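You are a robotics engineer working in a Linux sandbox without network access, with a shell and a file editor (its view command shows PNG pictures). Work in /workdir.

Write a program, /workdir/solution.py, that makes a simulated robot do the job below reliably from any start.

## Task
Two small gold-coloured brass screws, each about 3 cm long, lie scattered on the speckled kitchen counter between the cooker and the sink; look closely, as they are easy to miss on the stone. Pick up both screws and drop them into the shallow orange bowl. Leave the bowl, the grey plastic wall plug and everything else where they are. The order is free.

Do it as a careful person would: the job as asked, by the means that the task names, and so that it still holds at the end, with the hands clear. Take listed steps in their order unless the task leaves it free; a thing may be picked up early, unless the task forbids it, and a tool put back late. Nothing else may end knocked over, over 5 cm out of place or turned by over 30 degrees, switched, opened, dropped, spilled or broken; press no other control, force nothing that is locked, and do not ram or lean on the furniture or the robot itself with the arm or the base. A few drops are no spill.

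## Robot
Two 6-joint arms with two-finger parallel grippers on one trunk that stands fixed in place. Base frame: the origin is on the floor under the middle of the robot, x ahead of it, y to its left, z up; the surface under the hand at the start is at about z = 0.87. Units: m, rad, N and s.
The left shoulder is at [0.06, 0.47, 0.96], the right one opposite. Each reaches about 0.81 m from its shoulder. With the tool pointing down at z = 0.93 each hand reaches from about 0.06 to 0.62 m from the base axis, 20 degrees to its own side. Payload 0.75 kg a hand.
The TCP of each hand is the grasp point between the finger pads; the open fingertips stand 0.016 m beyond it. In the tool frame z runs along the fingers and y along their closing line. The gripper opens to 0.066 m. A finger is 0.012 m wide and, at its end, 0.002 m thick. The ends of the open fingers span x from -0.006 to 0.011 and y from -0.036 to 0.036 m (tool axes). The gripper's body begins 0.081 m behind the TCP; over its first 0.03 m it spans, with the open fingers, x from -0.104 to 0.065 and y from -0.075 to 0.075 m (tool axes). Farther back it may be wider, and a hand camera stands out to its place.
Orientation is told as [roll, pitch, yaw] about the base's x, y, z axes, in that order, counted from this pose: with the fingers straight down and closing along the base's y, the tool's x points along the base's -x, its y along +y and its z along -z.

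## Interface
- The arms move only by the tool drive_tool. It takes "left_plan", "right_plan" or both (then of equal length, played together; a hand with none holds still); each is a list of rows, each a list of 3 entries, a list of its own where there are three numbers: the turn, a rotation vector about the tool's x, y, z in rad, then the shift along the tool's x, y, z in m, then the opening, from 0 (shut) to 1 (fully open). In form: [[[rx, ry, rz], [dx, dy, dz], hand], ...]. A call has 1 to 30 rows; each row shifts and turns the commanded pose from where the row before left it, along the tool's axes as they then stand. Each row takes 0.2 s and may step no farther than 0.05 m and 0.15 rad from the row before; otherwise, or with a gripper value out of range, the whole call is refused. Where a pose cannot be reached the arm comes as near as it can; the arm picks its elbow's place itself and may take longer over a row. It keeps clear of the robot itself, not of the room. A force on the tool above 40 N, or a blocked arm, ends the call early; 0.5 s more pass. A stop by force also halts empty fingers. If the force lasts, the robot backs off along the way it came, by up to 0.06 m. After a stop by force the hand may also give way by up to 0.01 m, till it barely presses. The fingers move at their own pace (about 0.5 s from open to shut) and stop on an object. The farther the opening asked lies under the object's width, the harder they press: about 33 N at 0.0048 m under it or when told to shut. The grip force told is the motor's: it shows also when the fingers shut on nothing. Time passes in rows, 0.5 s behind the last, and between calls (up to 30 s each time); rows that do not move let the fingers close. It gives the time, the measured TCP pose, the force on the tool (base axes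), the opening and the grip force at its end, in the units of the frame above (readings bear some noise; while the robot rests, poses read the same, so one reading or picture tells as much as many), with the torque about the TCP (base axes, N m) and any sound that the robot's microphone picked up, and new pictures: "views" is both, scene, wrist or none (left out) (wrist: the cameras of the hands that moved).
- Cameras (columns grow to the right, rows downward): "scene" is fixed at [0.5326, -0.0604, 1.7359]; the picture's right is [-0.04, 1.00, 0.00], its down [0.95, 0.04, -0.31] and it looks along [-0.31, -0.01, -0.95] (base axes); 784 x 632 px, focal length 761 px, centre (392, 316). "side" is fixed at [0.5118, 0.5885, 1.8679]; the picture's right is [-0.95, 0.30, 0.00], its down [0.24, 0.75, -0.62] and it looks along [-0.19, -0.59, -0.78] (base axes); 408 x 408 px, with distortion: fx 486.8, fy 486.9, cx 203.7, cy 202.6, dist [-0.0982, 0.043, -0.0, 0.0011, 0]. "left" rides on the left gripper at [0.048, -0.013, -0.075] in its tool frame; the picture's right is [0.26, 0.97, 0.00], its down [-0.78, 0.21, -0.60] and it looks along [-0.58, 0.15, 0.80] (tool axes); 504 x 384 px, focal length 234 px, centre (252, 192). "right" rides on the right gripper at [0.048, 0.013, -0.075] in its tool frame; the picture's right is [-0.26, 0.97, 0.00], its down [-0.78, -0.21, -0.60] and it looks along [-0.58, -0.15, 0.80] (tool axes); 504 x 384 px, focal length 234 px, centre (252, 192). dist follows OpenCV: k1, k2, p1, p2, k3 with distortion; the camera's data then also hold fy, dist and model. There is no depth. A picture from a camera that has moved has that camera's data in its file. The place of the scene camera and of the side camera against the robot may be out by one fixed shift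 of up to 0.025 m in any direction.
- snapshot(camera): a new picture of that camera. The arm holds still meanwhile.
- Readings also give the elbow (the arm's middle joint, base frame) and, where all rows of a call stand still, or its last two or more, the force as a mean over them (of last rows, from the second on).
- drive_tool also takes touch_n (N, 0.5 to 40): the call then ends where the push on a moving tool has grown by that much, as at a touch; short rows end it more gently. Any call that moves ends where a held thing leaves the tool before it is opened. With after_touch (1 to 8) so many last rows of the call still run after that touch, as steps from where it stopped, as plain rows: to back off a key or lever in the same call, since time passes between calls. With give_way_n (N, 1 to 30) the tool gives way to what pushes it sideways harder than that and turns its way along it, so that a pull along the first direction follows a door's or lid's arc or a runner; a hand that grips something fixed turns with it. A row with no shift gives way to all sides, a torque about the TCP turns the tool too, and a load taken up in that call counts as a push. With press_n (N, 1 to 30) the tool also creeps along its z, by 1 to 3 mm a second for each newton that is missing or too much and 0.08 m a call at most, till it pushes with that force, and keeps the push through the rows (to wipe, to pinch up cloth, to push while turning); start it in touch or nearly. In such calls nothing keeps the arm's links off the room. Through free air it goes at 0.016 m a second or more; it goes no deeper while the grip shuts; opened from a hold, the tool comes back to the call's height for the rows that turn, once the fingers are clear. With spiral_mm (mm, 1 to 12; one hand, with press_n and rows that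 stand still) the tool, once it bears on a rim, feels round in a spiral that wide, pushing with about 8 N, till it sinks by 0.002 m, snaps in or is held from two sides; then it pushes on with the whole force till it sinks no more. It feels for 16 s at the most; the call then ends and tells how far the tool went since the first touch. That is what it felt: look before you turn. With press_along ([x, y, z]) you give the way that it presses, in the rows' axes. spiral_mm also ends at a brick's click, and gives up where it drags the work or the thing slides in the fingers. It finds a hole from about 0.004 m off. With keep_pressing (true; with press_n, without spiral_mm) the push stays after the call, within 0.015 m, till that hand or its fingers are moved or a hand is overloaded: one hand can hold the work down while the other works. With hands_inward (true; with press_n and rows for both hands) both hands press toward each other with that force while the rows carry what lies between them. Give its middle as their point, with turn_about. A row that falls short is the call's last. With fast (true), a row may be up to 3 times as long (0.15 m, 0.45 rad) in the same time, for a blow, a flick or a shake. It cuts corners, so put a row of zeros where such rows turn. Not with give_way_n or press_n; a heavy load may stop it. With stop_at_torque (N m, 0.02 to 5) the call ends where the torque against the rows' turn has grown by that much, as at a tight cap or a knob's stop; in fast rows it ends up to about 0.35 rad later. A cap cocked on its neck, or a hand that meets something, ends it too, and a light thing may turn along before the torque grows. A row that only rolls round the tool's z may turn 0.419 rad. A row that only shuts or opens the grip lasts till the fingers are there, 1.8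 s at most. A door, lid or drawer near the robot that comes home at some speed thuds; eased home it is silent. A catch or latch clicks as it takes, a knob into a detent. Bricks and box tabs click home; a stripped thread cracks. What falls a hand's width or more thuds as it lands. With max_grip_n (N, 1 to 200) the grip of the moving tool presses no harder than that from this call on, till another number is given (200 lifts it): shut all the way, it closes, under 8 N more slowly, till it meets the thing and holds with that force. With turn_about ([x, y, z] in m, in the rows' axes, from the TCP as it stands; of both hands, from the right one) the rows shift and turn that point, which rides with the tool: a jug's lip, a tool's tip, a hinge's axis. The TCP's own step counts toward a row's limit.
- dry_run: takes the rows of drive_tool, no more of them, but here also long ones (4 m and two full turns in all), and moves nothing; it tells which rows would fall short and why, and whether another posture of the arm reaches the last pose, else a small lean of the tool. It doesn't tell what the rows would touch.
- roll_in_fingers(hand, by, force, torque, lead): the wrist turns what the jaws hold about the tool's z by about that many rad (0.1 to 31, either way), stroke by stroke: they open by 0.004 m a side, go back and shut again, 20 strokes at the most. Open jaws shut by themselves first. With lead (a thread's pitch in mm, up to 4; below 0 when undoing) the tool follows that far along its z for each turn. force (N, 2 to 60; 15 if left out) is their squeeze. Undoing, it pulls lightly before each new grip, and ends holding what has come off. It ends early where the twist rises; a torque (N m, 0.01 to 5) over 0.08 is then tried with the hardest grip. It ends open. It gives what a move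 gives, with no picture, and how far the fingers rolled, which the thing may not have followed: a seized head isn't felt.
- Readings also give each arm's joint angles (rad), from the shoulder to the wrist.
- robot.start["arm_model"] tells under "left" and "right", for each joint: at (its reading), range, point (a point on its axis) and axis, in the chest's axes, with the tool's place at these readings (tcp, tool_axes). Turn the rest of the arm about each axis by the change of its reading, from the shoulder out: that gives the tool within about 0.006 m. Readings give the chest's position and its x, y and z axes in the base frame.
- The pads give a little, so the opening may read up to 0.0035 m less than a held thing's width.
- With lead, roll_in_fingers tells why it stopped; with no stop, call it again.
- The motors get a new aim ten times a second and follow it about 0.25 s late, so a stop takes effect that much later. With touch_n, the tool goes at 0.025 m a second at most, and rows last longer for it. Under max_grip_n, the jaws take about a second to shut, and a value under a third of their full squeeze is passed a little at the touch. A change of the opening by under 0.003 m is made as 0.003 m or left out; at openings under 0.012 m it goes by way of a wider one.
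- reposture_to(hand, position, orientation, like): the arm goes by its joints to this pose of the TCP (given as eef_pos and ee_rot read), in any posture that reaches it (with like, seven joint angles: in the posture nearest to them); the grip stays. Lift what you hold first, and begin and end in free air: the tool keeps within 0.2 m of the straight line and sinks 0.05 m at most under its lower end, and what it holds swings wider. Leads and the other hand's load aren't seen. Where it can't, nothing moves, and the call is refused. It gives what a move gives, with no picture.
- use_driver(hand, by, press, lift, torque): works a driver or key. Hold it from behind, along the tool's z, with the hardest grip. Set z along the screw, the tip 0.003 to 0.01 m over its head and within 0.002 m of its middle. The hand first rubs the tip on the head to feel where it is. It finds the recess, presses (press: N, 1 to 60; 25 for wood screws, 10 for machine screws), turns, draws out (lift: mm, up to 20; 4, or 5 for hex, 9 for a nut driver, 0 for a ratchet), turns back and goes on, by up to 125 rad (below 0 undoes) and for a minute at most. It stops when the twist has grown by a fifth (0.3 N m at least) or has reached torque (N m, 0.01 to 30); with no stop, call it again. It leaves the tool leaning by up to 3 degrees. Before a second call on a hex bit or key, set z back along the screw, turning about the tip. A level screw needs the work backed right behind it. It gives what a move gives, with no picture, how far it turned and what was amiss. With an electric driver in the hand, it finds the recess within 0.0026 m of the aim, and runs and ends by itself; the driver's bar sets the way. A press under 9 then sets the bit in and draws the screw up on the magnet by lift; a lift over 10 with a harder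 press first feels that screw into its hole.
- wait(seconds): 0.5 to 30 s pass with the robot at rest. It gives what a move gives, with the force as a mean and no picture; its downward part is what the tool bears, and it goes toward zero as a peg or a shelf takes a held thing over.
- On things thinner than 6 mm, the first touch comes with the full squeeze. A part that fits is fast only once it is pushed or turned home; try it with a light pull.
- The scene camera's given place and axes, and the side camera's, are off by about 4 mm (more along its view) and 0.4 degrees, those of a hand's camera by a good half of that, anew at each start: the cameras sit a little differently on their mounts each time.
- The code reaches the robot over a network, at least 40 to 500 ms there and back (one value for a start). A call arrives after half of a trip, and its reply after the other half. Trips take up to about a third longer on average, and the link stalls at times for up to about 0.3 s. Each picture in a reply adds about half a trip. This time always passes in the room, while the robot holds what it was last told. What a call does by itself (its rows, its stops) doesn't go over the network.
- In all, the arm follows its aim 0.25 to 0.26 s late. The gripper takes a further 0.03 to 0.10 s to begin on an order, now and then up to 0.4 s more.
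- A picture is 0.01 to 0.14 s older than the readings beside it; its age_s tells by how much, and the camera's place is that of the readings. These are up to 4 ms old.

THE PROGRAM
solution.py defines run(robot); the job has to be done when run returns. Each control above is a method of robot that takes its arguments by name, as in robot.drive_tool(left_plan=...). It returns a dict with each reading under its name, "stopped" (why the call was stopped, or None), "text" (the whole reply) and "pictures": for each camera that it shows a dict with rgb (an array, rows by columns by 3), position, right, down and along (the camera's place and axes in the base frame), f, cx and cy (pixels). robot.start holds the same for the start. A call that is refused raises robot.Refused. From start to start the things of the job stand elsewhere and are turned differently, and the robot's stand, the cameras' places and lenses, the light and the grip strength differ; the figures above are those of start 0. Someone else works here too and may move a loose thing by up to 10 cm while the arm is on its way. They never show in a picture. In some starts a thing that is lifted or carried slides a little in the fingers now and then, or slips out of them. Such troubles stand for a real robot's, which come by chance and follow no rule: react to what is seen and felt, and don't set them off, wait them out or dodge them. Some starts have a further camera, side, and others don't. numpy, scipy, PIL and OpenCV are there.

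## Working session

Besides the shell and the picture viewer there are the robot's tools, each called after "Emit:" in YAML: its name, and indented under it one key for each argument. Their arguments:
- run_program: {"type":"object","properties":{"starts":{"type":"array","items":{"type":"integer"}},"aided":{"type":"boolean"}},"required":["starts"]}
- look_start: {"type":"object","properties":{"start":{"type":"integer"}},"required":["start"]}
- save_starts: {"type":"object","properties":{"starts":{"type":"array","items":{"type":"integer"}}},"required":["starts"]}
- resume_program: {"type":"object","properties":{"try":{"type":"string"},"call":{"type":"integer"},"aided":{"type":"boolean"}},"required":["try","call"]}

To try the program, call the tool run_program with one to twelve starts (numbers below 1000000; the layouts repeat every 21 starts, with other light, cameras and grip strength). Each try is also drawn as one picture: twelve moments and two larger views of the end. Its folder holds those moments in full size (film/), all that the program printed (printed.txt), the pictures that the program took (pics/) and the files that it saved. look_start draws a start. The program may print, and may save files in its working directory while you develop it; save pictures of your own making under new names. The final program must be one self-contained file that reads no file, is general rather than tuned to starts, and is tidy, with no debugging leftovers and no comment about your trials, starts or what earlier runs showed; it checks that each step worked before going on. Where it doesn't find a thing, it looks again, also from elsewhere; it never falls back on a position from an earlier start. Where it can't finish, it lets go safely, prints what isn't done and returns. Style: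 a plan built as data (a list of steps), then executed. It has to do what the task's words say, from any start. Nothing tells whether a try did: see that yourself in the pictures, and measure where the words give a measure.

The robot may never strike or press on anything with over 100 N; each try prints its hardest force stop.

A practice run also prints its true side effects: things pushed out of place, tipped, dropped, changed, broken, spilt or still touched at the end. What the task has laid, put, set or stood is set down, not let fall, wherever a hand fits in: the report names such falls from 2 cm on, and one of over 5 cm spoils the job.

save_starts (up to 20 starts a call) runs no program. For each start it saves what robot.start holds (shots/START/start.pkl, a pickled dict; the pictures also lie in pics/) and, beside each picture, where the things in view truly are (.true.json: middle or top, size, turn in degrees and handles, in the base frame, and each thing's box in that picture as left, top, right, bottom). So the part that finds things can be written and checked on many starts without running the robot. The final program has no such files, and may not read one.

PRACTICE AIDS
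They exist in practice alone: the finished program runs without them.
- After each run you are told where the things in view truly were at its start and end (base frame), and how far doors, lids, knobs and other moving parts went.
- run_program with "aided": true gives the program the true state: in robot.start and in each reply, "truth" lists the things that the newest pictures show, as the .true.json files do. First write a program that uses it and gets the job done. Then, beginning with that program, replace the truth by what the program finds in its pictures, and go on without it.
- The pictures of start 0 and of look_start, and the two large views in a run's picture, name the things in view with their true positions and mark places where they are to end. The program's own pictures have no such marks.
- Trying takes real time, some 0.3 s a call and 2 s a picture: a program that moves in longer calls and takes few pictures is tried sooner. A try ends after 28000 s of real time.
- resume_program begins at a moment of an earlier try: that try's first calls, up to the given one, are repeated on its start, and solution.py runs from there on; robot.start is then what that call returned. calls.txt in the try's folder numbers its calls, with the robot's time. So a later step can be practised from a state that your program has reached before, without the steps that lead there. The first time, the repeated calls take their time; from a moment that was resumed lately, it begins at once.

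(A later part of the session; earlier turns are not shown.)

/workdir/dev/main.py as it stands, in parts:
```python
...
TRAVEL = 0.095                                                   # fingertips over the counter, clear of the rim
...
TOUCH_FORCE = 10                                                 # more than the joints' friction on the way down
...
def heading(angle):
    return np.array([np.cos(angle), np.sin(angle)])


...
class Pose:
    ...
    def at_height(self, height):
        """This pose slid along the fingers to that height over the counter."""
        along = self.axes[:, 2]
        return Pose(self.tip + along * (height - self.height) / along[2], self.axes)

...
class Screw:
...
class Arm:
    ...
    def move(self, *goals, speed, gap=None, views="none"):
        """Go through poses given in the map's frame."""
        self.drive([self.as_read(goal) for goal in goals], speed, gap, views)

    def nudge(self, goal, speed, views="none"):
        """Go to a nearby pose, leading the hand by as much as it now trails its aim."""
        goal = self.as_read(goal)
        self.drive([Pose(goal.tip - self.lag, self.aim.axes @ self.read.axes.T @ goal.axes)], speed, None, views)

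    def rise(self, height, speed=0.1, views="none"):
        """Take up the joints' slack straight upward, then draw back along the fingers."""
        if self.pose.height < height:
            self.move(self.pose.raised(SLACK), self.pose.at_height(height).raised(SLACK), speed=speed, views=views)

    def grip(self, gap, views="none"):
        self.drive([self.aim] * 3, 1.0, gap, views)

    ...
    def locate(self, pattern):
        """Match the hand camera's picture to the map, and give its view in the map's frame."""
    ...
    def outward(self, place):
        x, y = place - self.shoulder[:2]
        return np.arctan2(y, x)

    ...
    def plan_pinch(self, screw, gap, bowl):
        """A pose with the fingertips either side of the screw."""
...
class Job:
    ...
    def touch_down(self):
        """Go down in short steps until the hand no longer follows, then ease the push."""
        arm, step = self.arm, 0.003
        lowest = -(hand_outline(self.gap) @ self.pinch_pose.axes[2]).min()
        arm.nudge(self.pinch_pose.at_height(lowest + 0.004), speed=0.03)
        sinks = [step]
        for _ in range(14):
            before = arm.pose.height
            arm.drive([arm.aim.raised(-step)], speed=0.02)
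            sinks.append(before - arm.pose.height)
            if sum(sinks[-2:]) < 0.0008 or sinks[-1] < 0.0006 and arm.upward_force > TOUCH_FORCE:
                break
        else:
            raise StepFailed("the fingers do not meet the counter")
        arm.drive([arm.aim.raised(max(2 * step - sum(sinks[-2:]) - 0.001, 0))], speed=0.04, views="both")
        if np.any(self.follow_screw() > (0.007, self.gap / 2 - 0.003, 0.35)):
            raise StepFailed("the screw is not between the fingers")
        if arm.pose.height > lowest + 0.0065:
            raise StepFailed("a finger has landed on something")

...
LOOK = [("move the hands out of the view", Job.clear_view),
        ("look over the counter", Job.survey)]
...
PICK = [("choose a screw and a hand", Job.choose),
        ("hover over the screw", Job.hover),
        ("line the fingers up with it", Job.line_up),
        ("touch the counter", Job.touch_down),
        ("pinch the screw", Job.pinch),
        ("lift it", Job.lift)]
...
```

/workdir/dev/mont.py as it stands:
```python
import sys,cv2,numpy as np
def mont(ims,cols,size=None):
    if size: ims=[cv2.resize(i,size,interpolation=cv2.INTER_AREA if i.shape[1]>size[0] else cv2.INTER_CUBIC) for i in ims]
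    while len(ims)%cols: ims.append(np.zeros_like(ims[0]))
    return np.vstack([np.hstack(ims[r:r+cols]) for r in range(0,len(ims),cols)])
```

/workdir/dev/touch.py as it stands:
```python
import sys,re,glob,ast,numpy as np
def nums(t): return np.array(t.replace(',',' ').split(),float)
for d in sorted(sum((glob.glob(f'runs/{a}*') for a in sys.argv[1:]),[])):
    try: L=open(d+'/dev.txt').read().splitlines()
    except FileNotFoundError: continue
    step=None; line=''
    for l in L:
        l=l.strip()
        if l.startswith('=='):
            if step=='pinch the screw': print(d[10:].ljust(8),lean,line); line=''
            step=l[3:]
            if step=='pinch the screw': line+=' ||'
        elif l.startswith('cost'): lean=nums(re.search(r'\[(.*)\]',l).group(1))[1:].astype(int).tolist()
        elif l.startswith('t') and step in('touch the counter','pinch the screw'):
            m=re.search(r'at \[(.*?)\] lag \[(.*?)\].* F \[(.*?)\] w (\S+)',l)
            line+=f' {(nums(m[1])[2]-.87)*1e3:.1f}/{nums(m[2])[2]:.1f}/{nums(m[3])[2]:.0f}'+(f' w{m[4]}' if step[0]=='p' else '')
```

```bash
cd /workdir && python dev/touch.py 008; python dev/summ.py 008 | cut -c1-220; grep -A22 "== carry" runs/008_start12/dev.txt | grep -v "bowl \[" | cut -c1-170 | head -60
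```

```text
tart10   [0, 0]  4.3/5.7/7 1.4/5.8/6 -0.4/7.0/12 -0.4/10.0/18 -0.5/6.7/13 || -0.1/7.1/10 w0.0056
tart10   [0, 0]  3.7/5.6/6 0.1/5.0/5 -0.4/7.5/15 -0.4/6.6/12 || -0.2/6.7/8 w0.0056
tart12   [-8, -2]  4.4/5.4/2 2.8/6.8/6 2.2/9.2/11 2.2/12.2/15 2.2/7.8/11 || 2.0/7.7/8 w0.0056
tart12   [-16, 0]  6.3/6.6/4 2.9/6.2/4 2.1/8.4/11 2.0/11.3/15 2.1/7.3/5 || 2.3/7.1/5 w0.0054
tart13   [-12, 0]  8.5/7.3/7 5.5/7.3/6 2.1/6.9/5 -1.1/6.7/6 -3.7/7.1/6 -4.8/9.0/15 -4.8/12.0/17 -4.8/8.1/10 || -3.8/8.4/10 w0.0053
tart13   [0, -14]  3.3/4.2/1 2.7/6.6/5 -0.4/6.5/5 -2.0/7.9/6 -4.3/8.6/7 -4.3/11.6/12 -4.3/8.9/7 || -3.8/8.9/9 w0.0049
tart15   [0, 0]  9.4/-11.9/-0 8.0/-10.3/1 7.2/-8.1/1 4.1/-8.2/1 3.4/-5.9/2 1.6/-4.7/2 -0.3/-3.6/4 -0.9/-1.2/4 -1.9/0.8/4 -2.1/3.6/12 -2.1/-0.2/4 || -2.5/-0.6/5 w0.0056
tart15   [0, 0]  2.9/5.6/4 0.6/6.3/7 -3.1/5.6/6 -3.3/8.4/11 -3.3/7.3/12 || -3.3/7.0/7 w0.0056
tart20   [0, 0]  12.3/-6.0/3 10.9/-4.4/4 9.3/-3.0/4 8.1/-1.2/4 7.7/1.4/7 5.5/2.2/6 3.8/3.5/7 1.7/4.4/6 0.6/6.3/12 0.5/9.2/18 0.6/5.5/10 || 0.6/5.3/12 w0.0056
tart20   [0, 0]  3.3/2.9/7 0.2/2.8/7 -0.1/5.5/16 -0.1/3.9/15 || -0.1/3.8/13 w0.0056
tart7    [0, 0]  3.4/4.3/7 1.2/5.1/7 -1.7/5.2/8 -2.8/7.1/18 -2.9/10.0/25 -2.8/6.3/17 || -2.6/6.1/15 w0.0054
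tart7    [0, 0]  2.8/4.1/6 -0.4/3.9/6 -2.8/4.5/10 -2.8/7.5/18 -2.7/5.0/10 || -2.4/5.1/8 w0.0054
008_start10 Fmax 27 regmin (7, 7) cnt 02122 w 056,056,056,056,056,056 drop ['0.8', '0.77'] cost 0.53 bowlmove [0.7 0.1]
    touch [(5, '-0.8 -0.8 0.5 h -0.5'), (4, '-0.7 0.1 0.9 h -0.3')] [] 
008_start12 Fmax 26 regmin (13, 13) cnt 02121 w 056,049,049,054,054,054 drop ['0.84', '1.09'] cost 1.35 bowlmove [0.1 0.1]
    touch [(5, '0.8 -0.9 0.6 h 2.1'), (5, '0.3 1.5 0.1 h 2.5')] [] 
008_start13 Fmax 30 regmin (8, 8) cnt 02132 w 053,053,053,049,049,049 drop ['1.65', '2.03'] cost 3.78 bowlmove [0.1 0. ]
    touch [(8, '1.9 1.2 1.0 h -4.1'), (7, '-0.5 -2.8 0.4 h -3.8')] [] 
008_start15 Fmax 30 regmin (72, 72) cnt 01122 w 056,056,056,056,056,056 drop ['0.44', '0.44'] cost 0.28 bowlmove [0.1 0.1]
    touch [(11, '0.9 1.6 -0.5 h -2.1'), (5, '0.2 0.0 0.4 h -3.0')] [] 
008_start20 Fmax 33 regmin (92, 92) cnt 01122 w 056,05,05,056,05,05 drop ['0.2', '0.2'] cost 0.74 bowlmove [0.1 0. ]
    touch [(11, '1.9 -3.1 -0.5 h 0.8'), (4, '2.1 -0.7 0.1 h -0.0')] [] 
008_start7 Fmax 27 regmin (10, 10) cnt 02142 w 054,05,05,054,054,054 drop ['0.19', '0.19'] cost 0.44 bowlmove [0.1 0. ]
    touch [(6, '0.3 -1.2 0.8 h -2.4'), (5, '1.5 1.7 -0.6 h -2.5')] [] 
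    == carry it over the bowl
    reg 109/109 [ 14.8 -20.1   0.7] [ 2.6 -1.9 -4. ]
    drop 0.84 [0.572 0.045 0.892] [-39. -26.  -0.]
    t30.0 left at [0.5435 0.0637 0.951 ] lag [ -0.1  -3.4 -14. ] [0.6 1.4 0. ] F [16.9, -14.2, 3.1] w 0.0049 None []
    reg 111/111 [  8.7 -17.6  -2.2] [ 3.4 -2.8 -3.5]
    == lower it into the bowl
    t32.4 left at [0.5627 0.0491 0.907 ] lag [-3.5  0.   1.4] [ 0.1  0.3 -0.1] F [-17.4, 13.4, -2.2] w 0.0049 None []
    t33.6 left at [0.5719 0.0439 0.8919] lag [-3.1 -0.8  1.8] [ 0.2  0.6 -0.2] F [-20.3, 13.1, -2.4] w 0.0049 None []
    reg 13/13 [  7.6 -18.3  -1.7] [ 3.4 -2.9 -3.6]
    == let it go
    t35.6 left at [0.5718 0.0427 0.8922] lag [-2.2 -1.3  1.6] [ 0.   0.4 -0.2] F [-17.5, 12.4, -0.2] w 0.0158 None []
    t37.8 left at [0.5445 0.063  0.9666] lag [  0.4  -2.2 -18.4] [ 0.7  1.4 -0.3] F [20.6, -15.5, 1.9] w 0.0158 None []
    t39.6 left at [0.5437 0.0645 0.9662] lag [ -0.5  -0.6 -18.8] [1.1 1.6 0.1] F [17.3, -14.4, 2.0] w 0.066 None []
    reg 114/114 [  8.8 -17.2  -2.8] [ 3.3 -2.8 -3.2]
    == move the hands out of the view
    t44.0 left at [0.2996 0.4695 1.1241] lag [-0.4 -0.4 -5.9] [-1.   1.  -0.2] F [1.1, -1.4, -7.2] w 0.066 None []
    == look over the counter
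--
    == carry it over the bowl
    reg 111/111 [ 11.3 -16.4  -0.2] [ 2.5 -2.9 -3.8]
    drop 1.09 [0.585 0.062 0.892] [-39. -28.   0.]
    t66.9 left at [0.5541 0.0835 0.9473] lag [ -0.8  -3.1 -17.7] [ 1.   1.8 -0.1] F [19.8, -15.3, 2.3] w 0.0054 None []
    reg 84/84 [  8.2 -17.8  -2.7] [ 3.5 -2.7 -3.5]
    == lower it into the bowl
    t69.3 left at [0.5756 0.0669 0.9079] lag [-3.7 -0.1  1.9] [-0.1  0.3  0.1] F [-17.0, 12.2, -1.6] w 0.0054 None []
    t70.5 left at [0.5846 0.061  0.8914] lag [-4.3 -1.3  1.2] [-0.1  0.7  0.1] F [-19.2, 12.4, -1.0] w 0.0054 None []
    == let it go
    t72.2 left at [0.5855 0.0609 0.8913] lag [-3.4 -1.5  1.1] [-0.2  0.6 -0. ] F [-8.7, 5.8, 2.3] w 0.0164 None []
    t74.4 left at [0.5556 0.0829 0.967 ] lag [  0.2  -2.6 -18. ] [ 0.8  1.5 -0.3] F [18.5, -15.2, 1.6] w 0.0164 None []
    t76.2 left at [0.5549 0.0845 0.9665] lag [ -0.5  -0.9 -18.5] [0.9 1.7 0. ] F [12.8, -8.6, -0.4] w 0.066 None []
    reg 97/97 [  8.7 -17.6  -3.4] [ 3.5 -2.8 -3.4]
    == move the hands out of the view
    t80.5 left at [0.301  0.4677 1.1243] lag [ 1.  -2.2 -5.7] [-1.1  1.1 -0.2] F [2.3, -0.9, -7.5] w 0.066 None []
    == look over the counter
```

```bash
cd /workdir && python - <<'EOF'
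p='dev/main.py'; s=open(p).read()
def rep(a,b):
    global s
    assert s.count(a)==1,(a,s.count(a)); s=s.replace(a,b)
rep("for _ in range(14):","for _ in range(18):")
rep('''            if sum(sinks[-2:]) < 0.0008 or sinks[-1] < 0.0006 and arm.upward_force > TOUCH_FORCE:
''','''            if sum(sinks[-2:]) < 0.0006 or (sinks[-1] < 0.0007 and arm.upward_force > TOUCH_FORCE):
''')
open(p,'w').write(s)
EOF
cat > dev/scA.py <<'EOF'


# ---- test harness: lay the first screw close to the bowl
_next = next_plan
_state = {"done": False}
def _near(job):
    rng = np.random.default_rng(int(job.robot.start["pictures"]["scene"]["rgb"].sum()))
    arm = job.arm
    for _ in range(50):
        r = rng.uniform(0.078, 0.095); d = arm.outward(job.bowl) + np.pi + rng.uniform(-0.9, 0.9); rel = rng.uniform(-1.57, 1.57)
        s = Screw(job.bowl + r * heading(d), d + rel, 1)
        pose, cost = arm.plan_pinch(s, 0.016, job.bowl)
        if cost < 40: break
    print("TEST near", round(r, 3), round(np.degrees(rel)), round(cost, 1))
    pose = pose.at_height(0.010)
    arm.rise(TRAVEL); arm.move(pose.at_height(TRAVEL), speed=0.15); arm.locate(job.pattern)
    arm.move(pose.at_height(0.03), speed=0.08); arm.nudge(pose, speed=0.05); arm.grip(0.012)
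def next_plan(job, failures):
    plan = _next(job, failures)
    if plan[0] is PICK[0] and not _state["done"]:
        _state["done"] = True
        return PICK + [("TEST near", _near)] + LOOK
    return plan
EOF
cat dev/main.py dev/scA.py > solution.py; python -c "import solution"
```

```text
(no output)
```

Emit:
run_program:
  starts: [21,22,23,24,30,37]

```text
start 21: the program ran to its end; ended at 121 s after 64 calls; force stops 0; side effects: none; picture: runs/009_start21/film.png
truly, at the start (base frame, m): wood screw middle [0.329, -0.055, 0.873], turned -113.0 degrees; bowl middle [0.463, -0.044, 0.896], turned 13.0 degrees; wood screw middle [0.319, -0.104, 0.873], turned -19.0 degrees; wall plug middle [0.46, -0.22, 0.873], turned -30.0 degrees
truly, at the end (base frame, m): wood screw middle [0.536, -0.078, 0.878], turned -53.0 degrees; bowl middle [0.548, -0.083, 0.896], turned 13.0 degrees; wood screw middle [0.549, -0.091, 0.878], turned 123.0 degrees; milk jug middle [0.633, 0.451, 0.94], turned -110.0 degrees; wall plug middle [0.46, -0.22, 0.873], turned -30.0 degrees; back right burner knob middle [0.264, 0.47, 0.735], turned to 0.0 degrees (shut 0.0, open 160.0); back left burner knob middle [0.264, 0.57, 0.735], turned to 0.0 degrees (shut 0.0, open 160.0); front right burner knob middle [0.264, 0.37, 0.735], turned to 0.0 degrees (shut 0.0, open 160.0)
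truly, parts that move: back right burner knob turns from 0 (shut) to 160 (open) degrees: 0 at the start, 0 to 0 on the way, 0 at the end; back left burner knob turns from 0 (shut) to 160 (open) degrees: 0 at the start, 0 to 0 on the way, 0 at the end; front right burner knob turns from 0 (shut) to 160 (open) degrees: 0 at the start, 0 to 0 on the way, 0 at the end; pot cupboard door turns from 0 (shut) to 95 (open) degrees: 0 at the start, 0 to 0 on the way, 0 at the end; hot tap turns from 0 (shut) to 90 (open) degrees: 0 at the start, 0 to 0 on the way, 0 at the end
TEST near 0.093 -9 1.1
Done: both screws are in the bowl.

start 22: the program ran to its end; ended at 120 s after 63 calls; force stops 0; side effects: none; picture: runs/009_start22/film.png
truly, at the start (base frame, m): wood screw middle [0.374, 0.22, 0.873], turned 19.0 degrees; bowl middle [0.491, 0.202, 0.896], turned 95.0 degrees; wood screw middle [0.357, 0.139, 0.873], turned 66.0 degrees
truly, at the end (base frame, m): wood screw middle [0.486, 0.194, 0.878], turned -117.0 degrees; bowl middle [0.491, 0.202, 0.896], turned 95.0 degrees; wood screw middle [0.493, 0.21, 0.878], turned -120.0 degrees; back right burner knob middle [0.314, 0.52, 0.735], turned to 0.0 degrees (shut 0.0, open 160.0); front right burner knob middle [0.314, 0.42, 0.735], turned to 0.0 degrees (shut 0.0, open 160.0); back left burner knob middle [0.314, 0.62, 0.735], turned to 0.0 degrees (shut 0.0, open 160.0)
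truly, parts that move: front right burner knob turns from 0 (shut) to 160 (open) degrees: 0 at the start, 0 to 0 on the way, 0 at the end; back right burner knob turns from 0 (shut) to 160 (open) degrees: 0 at the start, 0 to 0 on the way, 0 at the end; back left burner knob turns from 0 (shut) to 160 (open) degrees: 0 at the start, 0 to 0 on the way, 0 at the end; pot cupboard door turns from 0 (shut) to 95 (open) degrees: 0 at the start, 0 to 0 on the way, 0 at the end
TEST near 0.079 -6 2.6
Done: both screws are in the bowl.

start 23: the program ran to its end; ended at 115 s after 56 calls; force stops 0; side effects: none; picture: runs/009_start23/film.png
truly, at the start (base frame, m): wood screw middle [0.31, 0.073, 0.873], turned 155.0 degrees; bowl middle [0.492, 0.058, 0.896], turned 72.0 degrees; wood screw middle [0.308, 0.016, 0.873], turned 114.0 degrees; wall plug middle [0.46, -0.113, 0.873], turned -30.0 degrees
truly, at the end (base frame, m): wood screw middle [0.438, 0.032, 0.878], turned 172.0 degrees; bowl middle [0.466, 0.042, 0.896], turned 71.0 degrees; wood screw middle [0.471, 0.05, 0.878], turned 43.0 degrees; milk jug middle [0.633, 0.451, 0.94], turned -110.0 degrees; front right burner knob middle [0.264, 0.37, 0.735], turned to 0.0 degrees (shut 0.0, open 160.0)
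truly, parts that move: back right burner knob turns from 0 (shut) to 160 (open) degrees: 0 at the start, 0 to 0 on the way, 0 at the end; back left burner knob turns from 0 (shut) to 160 (open) degrees: 0 at the start, 0 to 0 on the way, 0 at the end; front right burner knob turns from 0 (shut) to 160 (open) degrees: 0 at the start, 0 to 0 on the way, 0 at the end; pot cupboard door turns from 0 (shut) to 95 (open) degrees: 0 at the start, 0 to 0 on the way, 0 at the end
TEST near 0.08 -14 3.1
  that failed: the left arm was stopped: stopped in row 4 (left hand): the held thing left the tool; the commanded pose is now the measured one
Done: both screws are in the bowl.

start 24: the program ran to its end; ended at 102 s after 45 calls; force stops 0; side effects: none; picture: runs/009_start24/film.png
truly, at the start (base frame, m): wood screw middle [0.348, 0.071, 0.873], turned -7.0 degrees; bowl middle [0.479, -0.034, 0.896], turned 87.0 degrees; wood screw middle [0.34, -0.134, 0.873], turned 139.0 degrees; wall plug middle [0.46, -0.219, 0.873], turned -30.0 degrees
truly, at the end (base frame, m): wood screw middle [0.471, -0.028, 0.878], turned -43.0 degrees; bowl middle [0.479, -0.034, 0.896], turned 87.0 degrees; wood screw middle [0.443, -0.109, 0.873], turned 154.0 degrees; milk jug middle [0.633, 0.451, 0.94], turned -110.0 degrees; wall plug middle [0.46, -0.219, 0.873], turned -30.0 degrees; back right burner knob middle [0.264, 0.47, 0.735], turned to 0.0 degrees (shut 0.0, open 160.0); front right burner knob middle [0.264, 0.37, 0.735], turned to 0.0 degrees (shut 0.0, open 160.0)
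truly, parts that move: back right burner knob turns from 0 (shut) to 160 (open) degrees: 0 at the start, 0 to 0 on the way, 0 at the end; back left burner knob turns from 0 (shut) to 160 (open) degrees: 0 at the start, 0 to 0 on the way, 0 at the end; front right burner knob turns from 0 (shut) to 160 (open) degrees: 0 at the start, 0 to 0 on the way, 0 at the end; pot cupboard door turns from 0 (shut) to 95 (open) degrees: 0 at the start, 0 to 0 on the way, 0 at the end
TEST near 0.082 0 1.3
Done: both screws are in the bowl.

start 30: the program ran to its end; ended at 196 s after 80 calls; force stops 0; side effects: none; picture: runs/009_start30/film.png
truly, at the start (base frame, m): wood screw middle [0.46, 0.059, 0.873], turned -125.0 degrees; bowl middle [0.56, -0.001, 0.896], turned 89.0 degrees; wood screw middle [0.446, -0.156, 0.873], turned -100.0 degrees; wall plug middle [0.585, -0.16, 0.873], turned -30.0 degrees; front right burner knob middle [0.264, 0.37, 0.735], turned to 0.0 degrees (shut 0.0, open 160.0)
truly, at the end (base frame, m): wood screw middle [0.46, 0.006, 0.873], turned -65.0 degrees; bowl middle [0.56, -0.001, 0.896], turned 89.0 degrees; wood screw middle [0.572, -0.01, 0.878], turned -40.0 degrees; milk jug middle [0.633, 0.451, 0.94], turned -110.0 degrees; back right burner knob middle [0.264, 0.47, 0.735], turned to 0.0 degrees (shut 0.0, open 160.0); front right burner knob middle [0.264, 0.37, 0.735], turned to 0.0 degrees (shut 0.0, open 160.0)
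truly, parts that move: front right burner knob turns from 0 (shut) to 160 (open) degrees: 0 at the start, 0 to 0 on the way, 0 at the end; back right burner knob turns from 0 (shut) to 160 (open) degrees: 0 at the start, 0 to 0 on the way, 0 at the end; back left burner knob turns from 0 (shut) to 160 (open) degrees: 0 at the start, 0 to 0 on the way, 0 at the end; pot cupboard door turns from 0 (shut) to 95 (open) degrees: 0 at the start, 0 to 0 on the way, 0 at the end; hot tap turns from 0 (shut) to 90 (open) degrees: 0 at the start, 0 to 0 on the way, 0 at the end
TEST near 0.09 35 5.3
  that failed: the screw is not where it was
  that failed: the screw is not where it was
  that failed: the screw is not where it was
  that failed: the screw is not where it was
  that failed: the screw is not where it was
Not done: 1 of 2 screws are known to be in the bowl; no further screw is in sight and reach.

start 37: the program ran to its end; ended at 123 s after 60 calls; force stops 0; side effects: none; picture: runs/009_start37/film.png
truly, at the start (base frame, m): wood screw middle [0.317, 0.02, 0.873], turned 87.0 degrees; bowl middle [0.484, -0.071, 0.896], turned 105.0 degrees; wood screw middle [0.336, -0.185, 0.873], turned 19.0 degrees; wall plug middle [0.46, -0.228, 0.873], turned -30.0 degrees
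truly, at the end (base frame, m): wood screw middle [0.492, -0.074, 0.878], turned -46.0 degrees; bowl middle [0.484, -0.071, 0.896], turned 105.0 degrees; wood screw middle [0.471, -0.067, 0.878], turned -47.0 degrees; wall plug middle [0.46, -0.228, 0.873], turned -30.0 degrees; milk jug middle [0.633, 0.451, 0.94], turned -110.0 degrees; back right burner knob middle [0.264, 0.47, 0.735], turned to 0.0 degrees (shut 0.0, open 160.0); back left burner knob middle [0.264, 0.57, 0.735], turned to 0.0 degrees (shut 0.0, open 160.0); front right burner knob middle [0.264, 0.37, 0.735], turned to 0.0 degrees (shut 0.0, open 160.0)
truly, parts that move: back right burner knob turns from 0 (shut) to 160 (open) degrees: 0 at the start, 0 to 0 on the way, 0 at the end; back left burner knob turns from 0 (shut) to 160 (open) degrees: 0 at the start, 0 to 0 on the way, 0 at the end; front right burner knob turns from 0 (shut) to 160 (open) degrees: 0 at the start, 0 to 0 on the way, 0 at the end; pot cupboard door turns from 0 (shut) to 95 (open) degrees: 0 at the start, 0 to 0 on the way, 0 at the end
TEST near 0.088 -56 7.5
Done: both screws are in the bowl.
```

```bash
cd /workdir; echo "--- 24"; grep -A200 "TEST near" runs/009_start24/dev.txt | grep -v "^    t[0-9]" | grep -v "reg \|bowl \[ " | cut -c1-220; echo "--- 30"; grep -A400 "TEST near" runs/009_start30/dev.txt | grep -v "^    t[0-9]" | grep -v "bowl \[ " | cut -c1-220 | head -70
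```

```text
--- 24
    == TEST near
    == move the hands out of the view
    == look over the counter
    in bowl []
    bars [([0.3538, 0.066], 83, 0.216, 1.0)]
    == choose a screw and a hand
    == hover over the screw
    cost 0.99 [ 83. -16.  -2.]
    bars [([0.354, 0.0688], 83, 0.303, 1.0)]
    cost 0.8 [ 83. -20.   0.]
    == line the fingers up with it
    bars [([0.5307, 0.0527], 29, 0.542, 0.0), ([0.3541, 0.0692], 84, 0.361, 0.99), ([0.5126, 0.0423], 30, 0.291, 0.0), ([0.4959, 0.0328], 30, 0.196, 0.0)]
    miss 2.5 -1.6 -0.2 h 44.5
    bars [([0.3541, 0.0697], 83, 0.397, 0.9)]
    miss -1.6 1.0 -0.4 h 20.7
    == touch the counter
    bars [([0.3542, 0.0698], 83, 0.345, 0.77)]
    miss -2.0 0.2 -0.8 h 3.8
    == pinch the screw
    == lift it
    == carry it over the bowl
    drop 0.49 [ 0.478 -0.03   0.889] [ 45. -16.   0.]
    == lower it into the bowl
    == let it go
    in bowl [([0.478, -0.031], 49, 0.298)]
    == move the hands out of the view
    == look over the counter
    in bowl [([0.478, -0.031], 45, 0.261)]
    bars []
    == look again with the hand cameras
    in bowl [([0.477, -0.031], 45, 0.3), ([0.465, -0.005], 32, 0.059)]
    bars []
    in bowl []
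    bars []
    in bowl []
    bars []
    in bowl [([0.48, -0.027], 48, 0.281)]
    bars [([0.7702, 0.2554], 6, 0.095, 0.0), ([0.7714, 0.2305], -39, 0.05, 0.17)]
    in bowl [([0.478, -0.029], 48, 0.295), ([0.499, -0.043], 18, 0.101), ([0.465, -0.007], 30, 0.074)]
    bars []
--- 30
    == TEST near
    reg 241/244 [10.4 11.8 -4.3] [ 2.1  1.3 -0.5]
    == move the hands out of the view
    == look over the counter
    in bowl []
    bars [([0.4518, -0.1551], -10, 0.189, 1.0), ([0.4634, 0.0088], 24, 0.181, 0.61), ([0.258, -0.4823], 86, 0.12, 0.0), ([0.7715, 0.2318], -16, 0.101, 0.0), ([0.8105, 0.2757], 4, 0.073, 0.0)]
    == choose a screw and a hand
    == hover over the screw
    cost 0.19 [-10.   0.   0.]
    reg 373/373 [ 0.1 -2.8  2.7] [ 1.   3.5 -1.9]
    bars [([0.451, -0.155], -10, 0.267, 1.0)]
    cost 0.18 [-10.   0.   0.]
    == line the fingers up with it
    reg 182/182 [ 0.  -3.3  1.9] [ 1.   3.5 -2.4]
    bars [([0.4516, -0.1552], -10, 0.298, 1.0), ([0.5286, -0.03], -56, 0.066, 0.0)]
    miss 0.6 -0.6 0.3 h 41.7
    reg 151/151 [-0.1 -3.7  1.8] [ 0.9  3.5 -2.6]
    bars [([0.4516, -0.1552], -10, 0.331, 0.97)]
    miss 0.8 0.3 0.4 h 23.7
    == touch the counter
    reg 112/112 [-0.5 -3.8  1.8] [ 0.9  3.4 -2.8]
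    bars [([0.4511, -0.155], -10, 0.415, 0.93)]
    miss -0.7 -0.2 0.3 h 0.8
    == pinch the screw
    == lift it
    == carry it over the bowl
    reg 121/121 [ 0.1 -3.4  1.7] [ 0.9  3.5 -2.6]
    drop 3.45 [ 0.57  -0.008  0.899] [ 43. -36.   0.]
    reg 113/113 [ 4.5 -8.1 -3.1] [ 1.2  4.  -2. ]
    bowl [0.563  0.0011] sectors 27 out 0.00
    == lower it into the bowl
    bowl [0.5629 0.0012] sectors 18 out 0.00
    == let it go
    reg 126/126 [ 4.5 -8.1 -3.2] [ 1.1  4.  -1.9]
    bowl [0.563  0.0012] sectors 26 out 0.00
    in bowl [([0.577, -0.006], 50, 0.305), ([0.524, 0.0], -89, 0.051)]
    == move the hands out of the view
    == look over the counter
    in bowl [([0.576, -0.007], 51, 0.347)]
    bars [([0.4635, 0.0089], 24, 0.181, 0.65), ([0.7716, 0.2319], -17, 0.101, 0.0), ([0.2584, -0.4778], 86, 0.091, 0.0), ([0.8135, 0.2353], 11, 0.051, 0.0)]
    == choose a screw and a hand
    == hover over the screw
    cost 1.18 [ 24. -24.   0.]
    reg 276/277 [ 3.9 -8.5 -3. ] [ 0.3  3.8 -2.4]
    bars [([0.4647, 0.0094], 25, 0.337, 0.24)]
    == FAILED the screw is not where it was
    == move the hands out of the view
    == look over the counter
    in bowl [([0.576, -0.007], 50, 0.347)]
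    bars [([0.4635, 0.0088], 24, 0.182, 0.66), ([0.7713, 0.232], -17, 0.098, 0.0), ([0.2585, -0.4794], 86, 0.093, 0.0)]
    == choose a screw and a hand
    == hover over the screw
    cost 1.17 [ 24. -24.   0.]
    reg 273/274 [ 3.8 -8.5 -2.9] [ 0.3  3.8 -2.4]
    bars [([0.4649, 0.0095], 25, 0.326, 0.19)]
    == FAILED the screw is not where it was
    == move the hands out of the view
    == look over the counter
    in bowl [([0.576, -0.007], 51, 0.346)]
    bars [([0.4635, 0.0088], 24, 0.178, 0.69), ([0.7716, 0.2318], -16, 0.1, 0.0), ([0.2585, -0.4792], 87, 0.096, 0.0)]
    == choose a screw and a hand
    == hover over the screw
    cost 1.17 [ 24. -24.   0.]
    reg 269/270 [ 3.9 -8.9 -3. ] [ 0.3  3.8 -2.4]
    bars [([0.4647, 0.0094], 25, 0.329, 0.22)]
    == FAILED the screw is not where it was
    == move the hands out of the view
    == look over the counter
    in bowl [([0.576, -0.007], 51, 0.344)]
    bars [([0.4636, 0.0089], 24, 0.184, 0.59), ([0.2584, -0.4793], 86, 0.1, 0.0), ([0.7719, 0.2317], -15, 0.1, 0.0), ([0.8129, 0.2354], 9, 0.052, 0.0), ([0.7712, 0.2653], 24, 0.052, 0.0)]
```

```bash
cd /workdir && echo "--- 23"; grep -A300 "TEST near" runs/009_start23/dev.txt | cut -c1-170 | head -120
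```

```text
--- 23
    == TEST near
    t26.4 left at [0.317  0.0051 0.9833] lag [-0.1  0.1 -1.7] [0.1 0.  0.1] F [-8.8, 16.9, -8.2] w 0.0055 None []
    t31.1 left at [0.4442 0.1811 0.968 ] lag [-0.1 -1.8  3. ] [-0.5 -0.5  0.1] F [0.9, -2.0, 2.7] w 0.0055 None []
    reg 202/203 [ 7.8 -8.2 -2.2] [ 0.1  0.3 -1.3]
    t33.4 left at [0.4543 0.1392 0.9015] lag [-2.3  1.9  1.5] [-0.5  0.1 -0.2] F [-10.5, 7.5, 1.9] w 0.0055 None []
    t34.8 left at [0.4599 0.1222 0.8812] lag [-3.   0.7  2.7] [-0.5  0.1 -0.4] F [-11.4, 7.3, 1.7] w 0.0055 None []
    t36.8 left at [0.4599 0.1222 0.8812] lag [-3.   0.7  2.7] [-0.5  0.1 -0.4] F [2.5, -2.0, 1.7] w 0.0125 None []
    == move the hands out of the view
    t39.2 left at [0.4448 0.1783 0.9768] lag [ 0.8 -2.7 -8.2] [-0.   0.9 -0.2] F [13.1, -7.2, -0.9] w 0.0125 None []
    t43.0 left at [0.3021 0.4703 1.123 ] lag [ 2.1  0.1 -7. ] [-1.3  0.8 -0.2] F [0.2, -1.0, -7.4] w 0.066 None []
    == look over the counter
    bowl [0.501  0.0489] sectors 36 out 0.00
    in bowl []
    bars [([0.3189, 0.0623], 65, 0.172, 1.0)]
    == choose a screw and a hand
    == hover over the screw
    cost 0.68 [-115.    0.    0.]
    t49.3 left at [0.3199 0.0654 0.9691] lag [1.1 3.1 4.1] [-0.2 -0.2  0.4] F [-8.9, 14.4, -5.3] w 0.066 None []
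    reg 218/218 [12.5 -4.  -0.6] [ 0.8  1.  -1. ]
    bowl [0.5012 0.0484] sectors 36 out 0.00
    bars [([0.3186, 0.0615], 65, 0.273, 1.0)]
    cost 0.25 [-115.    0.    0.]
    == line the fingers up with it
    t51.5 left at [0.3199 0.0614 0.9175] lag [ 1.3 -0.   7.5] [-0.3 -0.6  0.3] F [1.4, -2.4, 6.5] w 0.0222 None []
    reg 138/138 [12.5 -4.1 -0.1] [ 0.8  0.9 -0.9]
    bowl [0.5011 0.0484] sectors 36 out 0.00
    bars [([0.4955, -0.0392], -61, 0.86, 0.0), ([0.3185, 0.0609], 65, 0.308, 1.0), ([0.4557, 0.053], 84, 0.066, 0.0)]
    miss -1.0 -1.8 -0.3 h 48.0
    t53.5 left at [0.319  0.0594 0.8919] lag [ 1.8 -1.6  7.4] [-0.5 -0.5  0.2] F [0.4, -2.7, 5.7] w 0.0222 None []
    reg 106/106 [12.6 -4.1  0.3] [ 0.8  1.  -0.9]
    bowl [0.5011 0.0485] sectors 36 out 0.00
    bars [([0.3183, 0.0606], 65, 0.324, 0.98)]
    miss 0.8 -1.2 -0.0 h 22.3
    == touch the counter
    t55.6 left at [0.3192 0.0605 0.8732] lag [ 2.7 -1.7  6.6] [-0.8 -0.5  0.2] F [2.1, -2.6, 5.5] w 0.0222 None []
    t56.6 left at [0.3189 0.0609 0.8704] lag [ 2.4 -1.3  6.8] [-0.8 -0.5  0.2] F [1.8, -2.2, 5.6] w 0.0222 None []
    t57.6 left at [0.3191 0.0609 0.8695] lag [ 2.6 -1.3  8.9] [-0.8 -0.6  0.2] F [2.5, -4.6, 11.9] w 0.0224 None []
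    t58.6 left at [0.3193 0.0608 0.8695] lag [ 2.8 -1.4 11.9] [-0.8 -0.7  0.2] F [2.1, -1.3, 15.6] w 0.0229 None []
    t59.6 left at [0.3192 0.0608 0.8695] lag [ 2.7 -1.4  7.8] [-0.8 -0.7  0.2] F [-4.2, 7.2, 7.2] w 0.0229 None []
    reg 89/89 [12.3 -4.   0.2] [ 0.8  1.  -0.9]
    bowl [0.501  0.0485] sectors 36 out 0.00
    bars [([0.3183, 0.0605], 65, 0.413, 0.88)]
    miss -0.6 -0.3 0.3 h -0.6
    == pinch the screw
    t61.7 left at [0.3173 0.061  0.8694] lag [ 1.1 -1.3  7.8] [-0.6 -0.5  0.2] F [-6.7, 12.2, 4.5] w 0.0055 None []
    == lift it
    t63.5 left at [0.3174 0.0621 0.8961] lag [  0.1   1.1 -13.9] [1.5 0.8 0. ] F [0.8, 0.3, -6.9] w 0.0055 None []
    == carry it over the bowl
    reg 86/86 [12.6 -4.3  0.1] [ 0.8  1.  -0.9]
    bowl [0.5011 0.0484] sectors 36 out 0.00
    drop 0.38 [0.493 0.04  0.889] [-44. -14.   0.]
    t68.2 left at [0.4784 0.0537 0.9672] lag [-1.3  0.   2.2] [-0.   0.3 -0.1] F [-11.3, 11.8, -3.0] w 0.0055 None []
    reg 153/155 [ 9.2 -3.8 -1.9] [ 0.9  0.8 -0.9]
    bowl [0.5013 0.049 ] sectors 22 out 0.00
    == lower it into the bowl
    t70.8 left at [0.488  0.0446 0.9181] lag [-3.   1.7 15.5] [0.  0.1 0.1] F [-10.8, 11.8, -5.2] w 0.0 stopped in row 4 (left hand): the held thing left the tool; the co
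    == FAILED the left arm was stopped: stopped in row 4 (left hand): the held thing left the tool; the commanded pose is now the measured one
    == move the hands out of the view
    t72.6 left at [0.4801 0.0525 0.9682] lag [  0.5  -0.1 -16.8] [1.  1.  0.1] F [-0.7, 1.0, -8.0] w 0.0 None []
    t76.2 left at [0.3006 0.4716 1.1245] lag [ 0.6  1.4 -5.5] [-1.4  0.3  0. ] F [2.5, -2.2, -7.2] w 0.066 None []
    == look over the counter
    bowl [0.4756 0.0327] sectors 36 out 0.00
    in bowl [([0.445, 0.023], 87, 0.164)]
    bars [([0.4595, 0.1245], -76, 0.132, 0.91)]
    == choose a screw and a hand
    == hover over the screw
    cost 0.62 [-76. -12.  -0.]
    t81.0 left at [0.4532 0.1468 0.9713] lag [-1.7  3.3  6.3] [-0.5 -0.4  0.3] F [-12.2, 10.1, -2.3] w 0.066 None []
    reg 211/211 [ 8.5 -4.9 -1.7] [ 0.5  0.9 -1.1]
    bowl [0.4755 0.0327] sectors 32 out 0.00
    bars [([0.4612, 0.1186], -75, 0.339, 0.51)]
    cost 0.96 [-75. -20.   0.]
    == line the fingers up with it
    t83.2 left at [0.4576 0.13   0.9198] lag [ 0.1 -1.6  9.8] [-0.9 -1.  -0.3] F [1.9, -2.2, 5.9] w 0.0224 None []
    reg 149/149 [ 8.5 -5.6 -1.8] [ 0.6  0.8 -1.1]
    bowl [0.4754 0.0327] sectors 32 out 0.00
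    bars [([0.461, 0.1187], -75, 0.38, 0.94)]
    miss 6.5 -0.2 0.1 h 49.8
    t85.3 left at [0.4592 0.1277 0.8882] lag [-0.   0.7  6.1] [-0.7 -0.4 -0.1] F [-9.7, 7.4, 1.4] w 0.0224 None []
    reg 103/104 [ 8.3 -5.5 -1.4] [ 0.5  0.8 -1.1]
    bowl [0.4754 0.0327] sectors 32 out 0.00
    bars [([0.461, 0.1187], -75, 0.433, 0.87)]
    miss -3.5 -0.2 -0.7 h 18.6
    t86.9 left at [0.4596 0.1241 0.8887] lag [-0.   0.8  6.8] [-1.  -0.3  0.2] F [-6.9, 5.8, 2.9] w 0.0224 None []
    reg 102/102 [ 8.6 -5.4 -1.3] [ 0.4  0.8 -1.1]
    bowl [0.4755 0.0326] sectors 33 out 0.00
    bars [([0.461, 0.1188], -75, 0.437, 0.91)]
    miss 0.3 -0.3 -0.2 h 18.8
    == touch the counter
    t88.8 left at [0.4602 0.1194 0.8768] lag [-0.5  0.3  7.6] [-0.9 -0.4  0.1] F [-8.5, 7.4, 2.2] w 0.0224 None []
    t89.8 left at [0.4609 0.1187 0.8737] lag [ 0.2 -0.3  7.5] [-0.9 -0.5  0.1] F [-7.2, 5.3, 2.6] w 0.0224 None []
    t90.8 left at [0.4619 0.1184 0.8722] lag [ 1.1 -0.6  9. ] [-0.9 -0.7  0.2] F [-3.1, 3.1, 5.1] w 0.0224 None []
    t91.8 left at [0.4625 0.1179 0.8718] lag [ 1.8 -1.2 11.6] [-1.  -0.8  0.1] F [-1.8, 3.6, 8.7] w 0.0227 None []
    t92.8 left at [0.463  0.1179 0.8717] lag [ 2.2 -1.1 14.5] [-1.1 -1.   0.1] F [3.9, 0.5, 16.1] w 0.0231 None []
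    t93.8 left at [0.4627 0.1179 0.8717] lag [ 2.  -1.1 10. ] [-1.2 -0.9 -0. ] F [-4.4, 4.3, 6.2] w 0.0229 None []
    reg 71/71 [ 8.5 -5.4 -1. ] [ 0.5  0.8 -1.1]
    bowl [0.4755 0.0327] sectors 32 out 0.00
    bars [([0.4606, 0.12], -75, 0.443, 0.68)]
    miss 1.9 -1.5 0.5 h 2.0
    == pinch the screw
    t95.8 left at [0.4613 0.1173 0.8721] lag [ 0.6 -1.8 10.1] [-0.9 -0.8  0.1] F [-2.2, 1.0, 6.3] w 0.0055 None []
    == lift it
    t97.6 left at [0.4557 0.1224 0.8985] lag [ -3.7  -1.2 -11.5] [ 0.4  1.1 -0.4] F [2.4, -2.8, -7.7] w 0.0055 None []
    == carry it over the bowl
    reg 136/136 [ 8.6 -5.4 -1.5] [ 0.4  0.8 -1.1]
    bowl [0.4755 0.0325] sectors 32 out 0.00
    drop 0.37 [0.483 0.04  0.888] [-47. -12.   0.]
    t101.0 left at [0.4723 0.0534 0.9706] lag [0.1 1.4 5.6] [-0.8 -0.7  0.1] F [-15.7, 18.0, -7.2] w 0.0055 None []
    reg 167/171 [ 9.1 -3.5 -1.8] [ 0.8  0.9 -1. ]
    bowl [0.4755 0.0327] sectors 25 out 0.00
    == lower it into the bowl
    t103.4 left at [0.4817 0.0413 0.9127] lag [ 0.3 -1.  10.6] [-0.6 -0.8  0.3] F [2.7, -2.7, 5.1] w 0.0055 None []
    t104.8 left at [0.4828 0.0395 0.8875] lag [-0.3 -1.6 10. ] [-1.  -0.9  0.1] F [-0.4, -0.5, 3.8] w 0.0055 None []
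    reg 9/9 [10.1 -3.3 -1.4] [ 0.6  0.8 -0.9]
    bowl [0.4755 0.0318] sectors 19 out 0.00
    == let it go
    t107.2 left at [0.4829 0.04   0.8875] lag [-1.3 -1.3  9.6] [-0.9 -0.7  0.2] F [-2.5, 2.6, -0.2] w 0.0154 None []
    t109.2 left at [0.4715 0.0515 0.9695] lag [ -0.1  -1.2 -15.5] [ 0.9  0.8 -0.1] F [0.3, 0.0, -6.7] w 0.0154 None []
    t111.0 left at [0.4715 0.0522 0.9726] lag [ -0.2  -0.5 -12.4] [ 0.8  0.9 -0.1] F [-4.0, 3.9, -7.5] w 0.0656 None []
    reg 201/201 [ 9.3 -3.5 -1.9] [ 0.8  0.9 -1. ]
```

```bash
cd /workdir && ls runs/009_start23/pics | grep png | tr '\n' ' '; ls runs/009_start23/film; sed -n 28,42p runs/009_start23/calls.txt; python - <<'EOF'
import sys,glob; sys.path.insert(0,'/workdir/dev')
from mont import *
def P(d,k): return sorted(glob.glob(f'runs/{d}/pics/*_{k}.png'))
a=P('009_start23','left'); print([x[-12:] for x in a])
EOF
```

```text
000_left.png 000_right.png 000_scene.png 000_side.png 004_scene.png 005_left.png 005_scene.png 006_left.png 006_scene.png 007_left.png 007_scene.png 011_left.png 011_scene.png 013_left.png 013_scene.png 017_left.png 025_scene.png 026_left.png 026_scene.png 027_left.png 027_scene.png 028_left.png 028_scene.png 034_left.png 034_scene.png 036_left.png 036_scene.png 037_left.png 037_scene.png 042_scene.png 043_left.png 043_scene.png 044_left.png 044_scene.png 045_left.png 045_scene.png 046_left.png 046_scene.png 053_left.png 053_scene.png 055_left.png 055_scene.png 056_left.png 056_scene.png 058_left.png 058_scene.png 061_left.png 061_scene.png 063_scene.png 00_0s.png
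01_11s.png
02_21s.png
03_37s.png
04_49s.png
05_59s.png
06_64s.png
07_76s.png
08_85s.png
09_94s.png
10_105s.png
11_115s.png
28 58.6 s drive_tool
29 59.6 s drive_tool
30 61.7 s drive_tool
31 63.5 s drive_tool
32 68.2 s drive_tool
33 70.8 s drive_tool
34 72.6 s drive_tool
35 76.2 s drive_tool
36 76.3 s snapshot
37 81.0 s drive_tool
38 83.2 s drive_tool
39 85.3 s drive_tool
40 86.9 s drive_tool
41 88.8 s drive_tool
42 89.8 s drive_tool
['000_left.png', '005_left.png', '006_left.png', '007_left.png', '011_left.png', '013_left.png', '017_left.png', '026_left.png', '027_left.png', '028_left.png', '034_left.png', '036_left.png', '037_left.png', '043_left.png', '044_left.png', '045_left.png', '046_left.png', '053_left.png', '055_left.png', '056_left.png', '058_left.png', '061_left.png']
```

```bash
cd /workdir && python - <<'EOF'
import sys,glob; sys.path.insert(0,'/workdir/dev')
from mont import *
def P(d,k): return sorted(glob.glob(f'runs/{d}/pics/*_{k}.png'))
r=P('009_start24','right'); l=P('009_start24','left'); s=P('009_start24','scene'); print([x[-13:] for x in r],[x[-12:] for x in l])
ims=[cv2.imread(s[-1])]+[cv2.imread(f) for f in sorted(r+l)[-5:]]
r=P('009_start30','right'); s=P('009_start30','scene'); print([x[-13:] for x in r])
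ims+=[cv2.imread(s[-1]),cv2.imread(r[9]),cv2.imread(r[-1])]
cv2.imwrite('dev/m0.png',mont(ims,3,(504,384)))
EOF
```

```text
['000_right.png', '005_right.png', '006_right.png', '007_right.png', '011_right.png', '013_right.png', '016_right.png', '025_right.png', '026_right.png', '027_right.png', '033_right.png', '035_right.png', '036_right.png', '038_right.png', '041_right.png'] ['000_left.png', '044_left.png', '045_left.png', '046_left.png', '047_left.png', '048_left.png']
['000_right.png', '030_right.png', '031_right.png', '032_right.png', '038_right.png', '040_right.png', '041_right.png', '043_right.png', '046_right.png', '051_right.png', '054_right.png', '057_right.png', '066_right.png', '069_right.png', '080_right.png', '081_right.png', '082_right.png', '083_right.png', '084_right.png', '085_right.png', '086_right.png']
```

View /workdir/dev/m0.png

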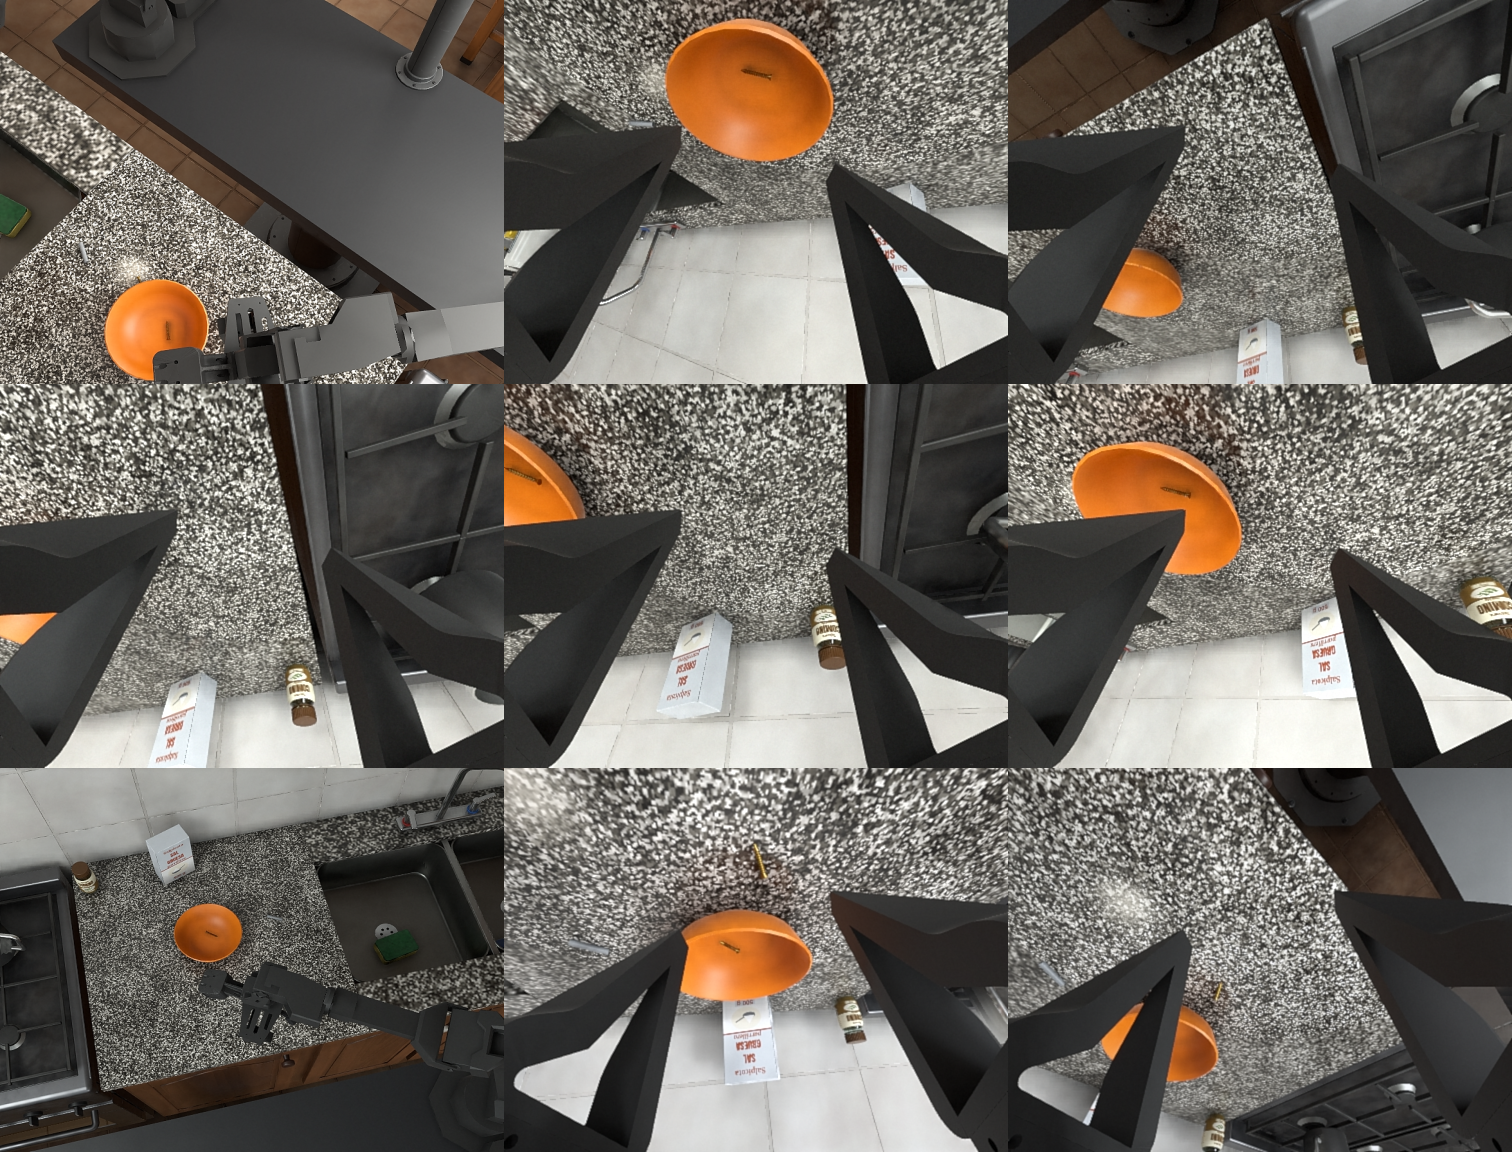

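```bash
cd /workdir && cat > solution.py <<'EOF'
import numpy as np
def show(tag, r):
    T = r.get("truth") or []
    if isinstance(T, dict): T = T.get("things", T)
    print(tag, r.get("time"), r.get("left_width"), r.get("stopped"), [(t["name"], np.round(t.get("centre", 0), 4).tolist()) for t in T if t["name"] in ("bowl", "wood screw")])
def run(robot):
    show("start", robot.start)
    z = [[0, 0, 0], [0, 0, 0], 0.0]
    for k in range(2):
        show("still", robot.drive_tool(left_plan=[z] * 3, views="both"))
    for k in range(6):
        show("down", robot.drive_tool(left_plan=[[[0, 0, 0], [0, 0, 0.011], 0.0]], views="both"))
    show("still", robot.drive_tool(left_plan=[z] * 3, views="both"))
EOF
```

```text
(no output)
```

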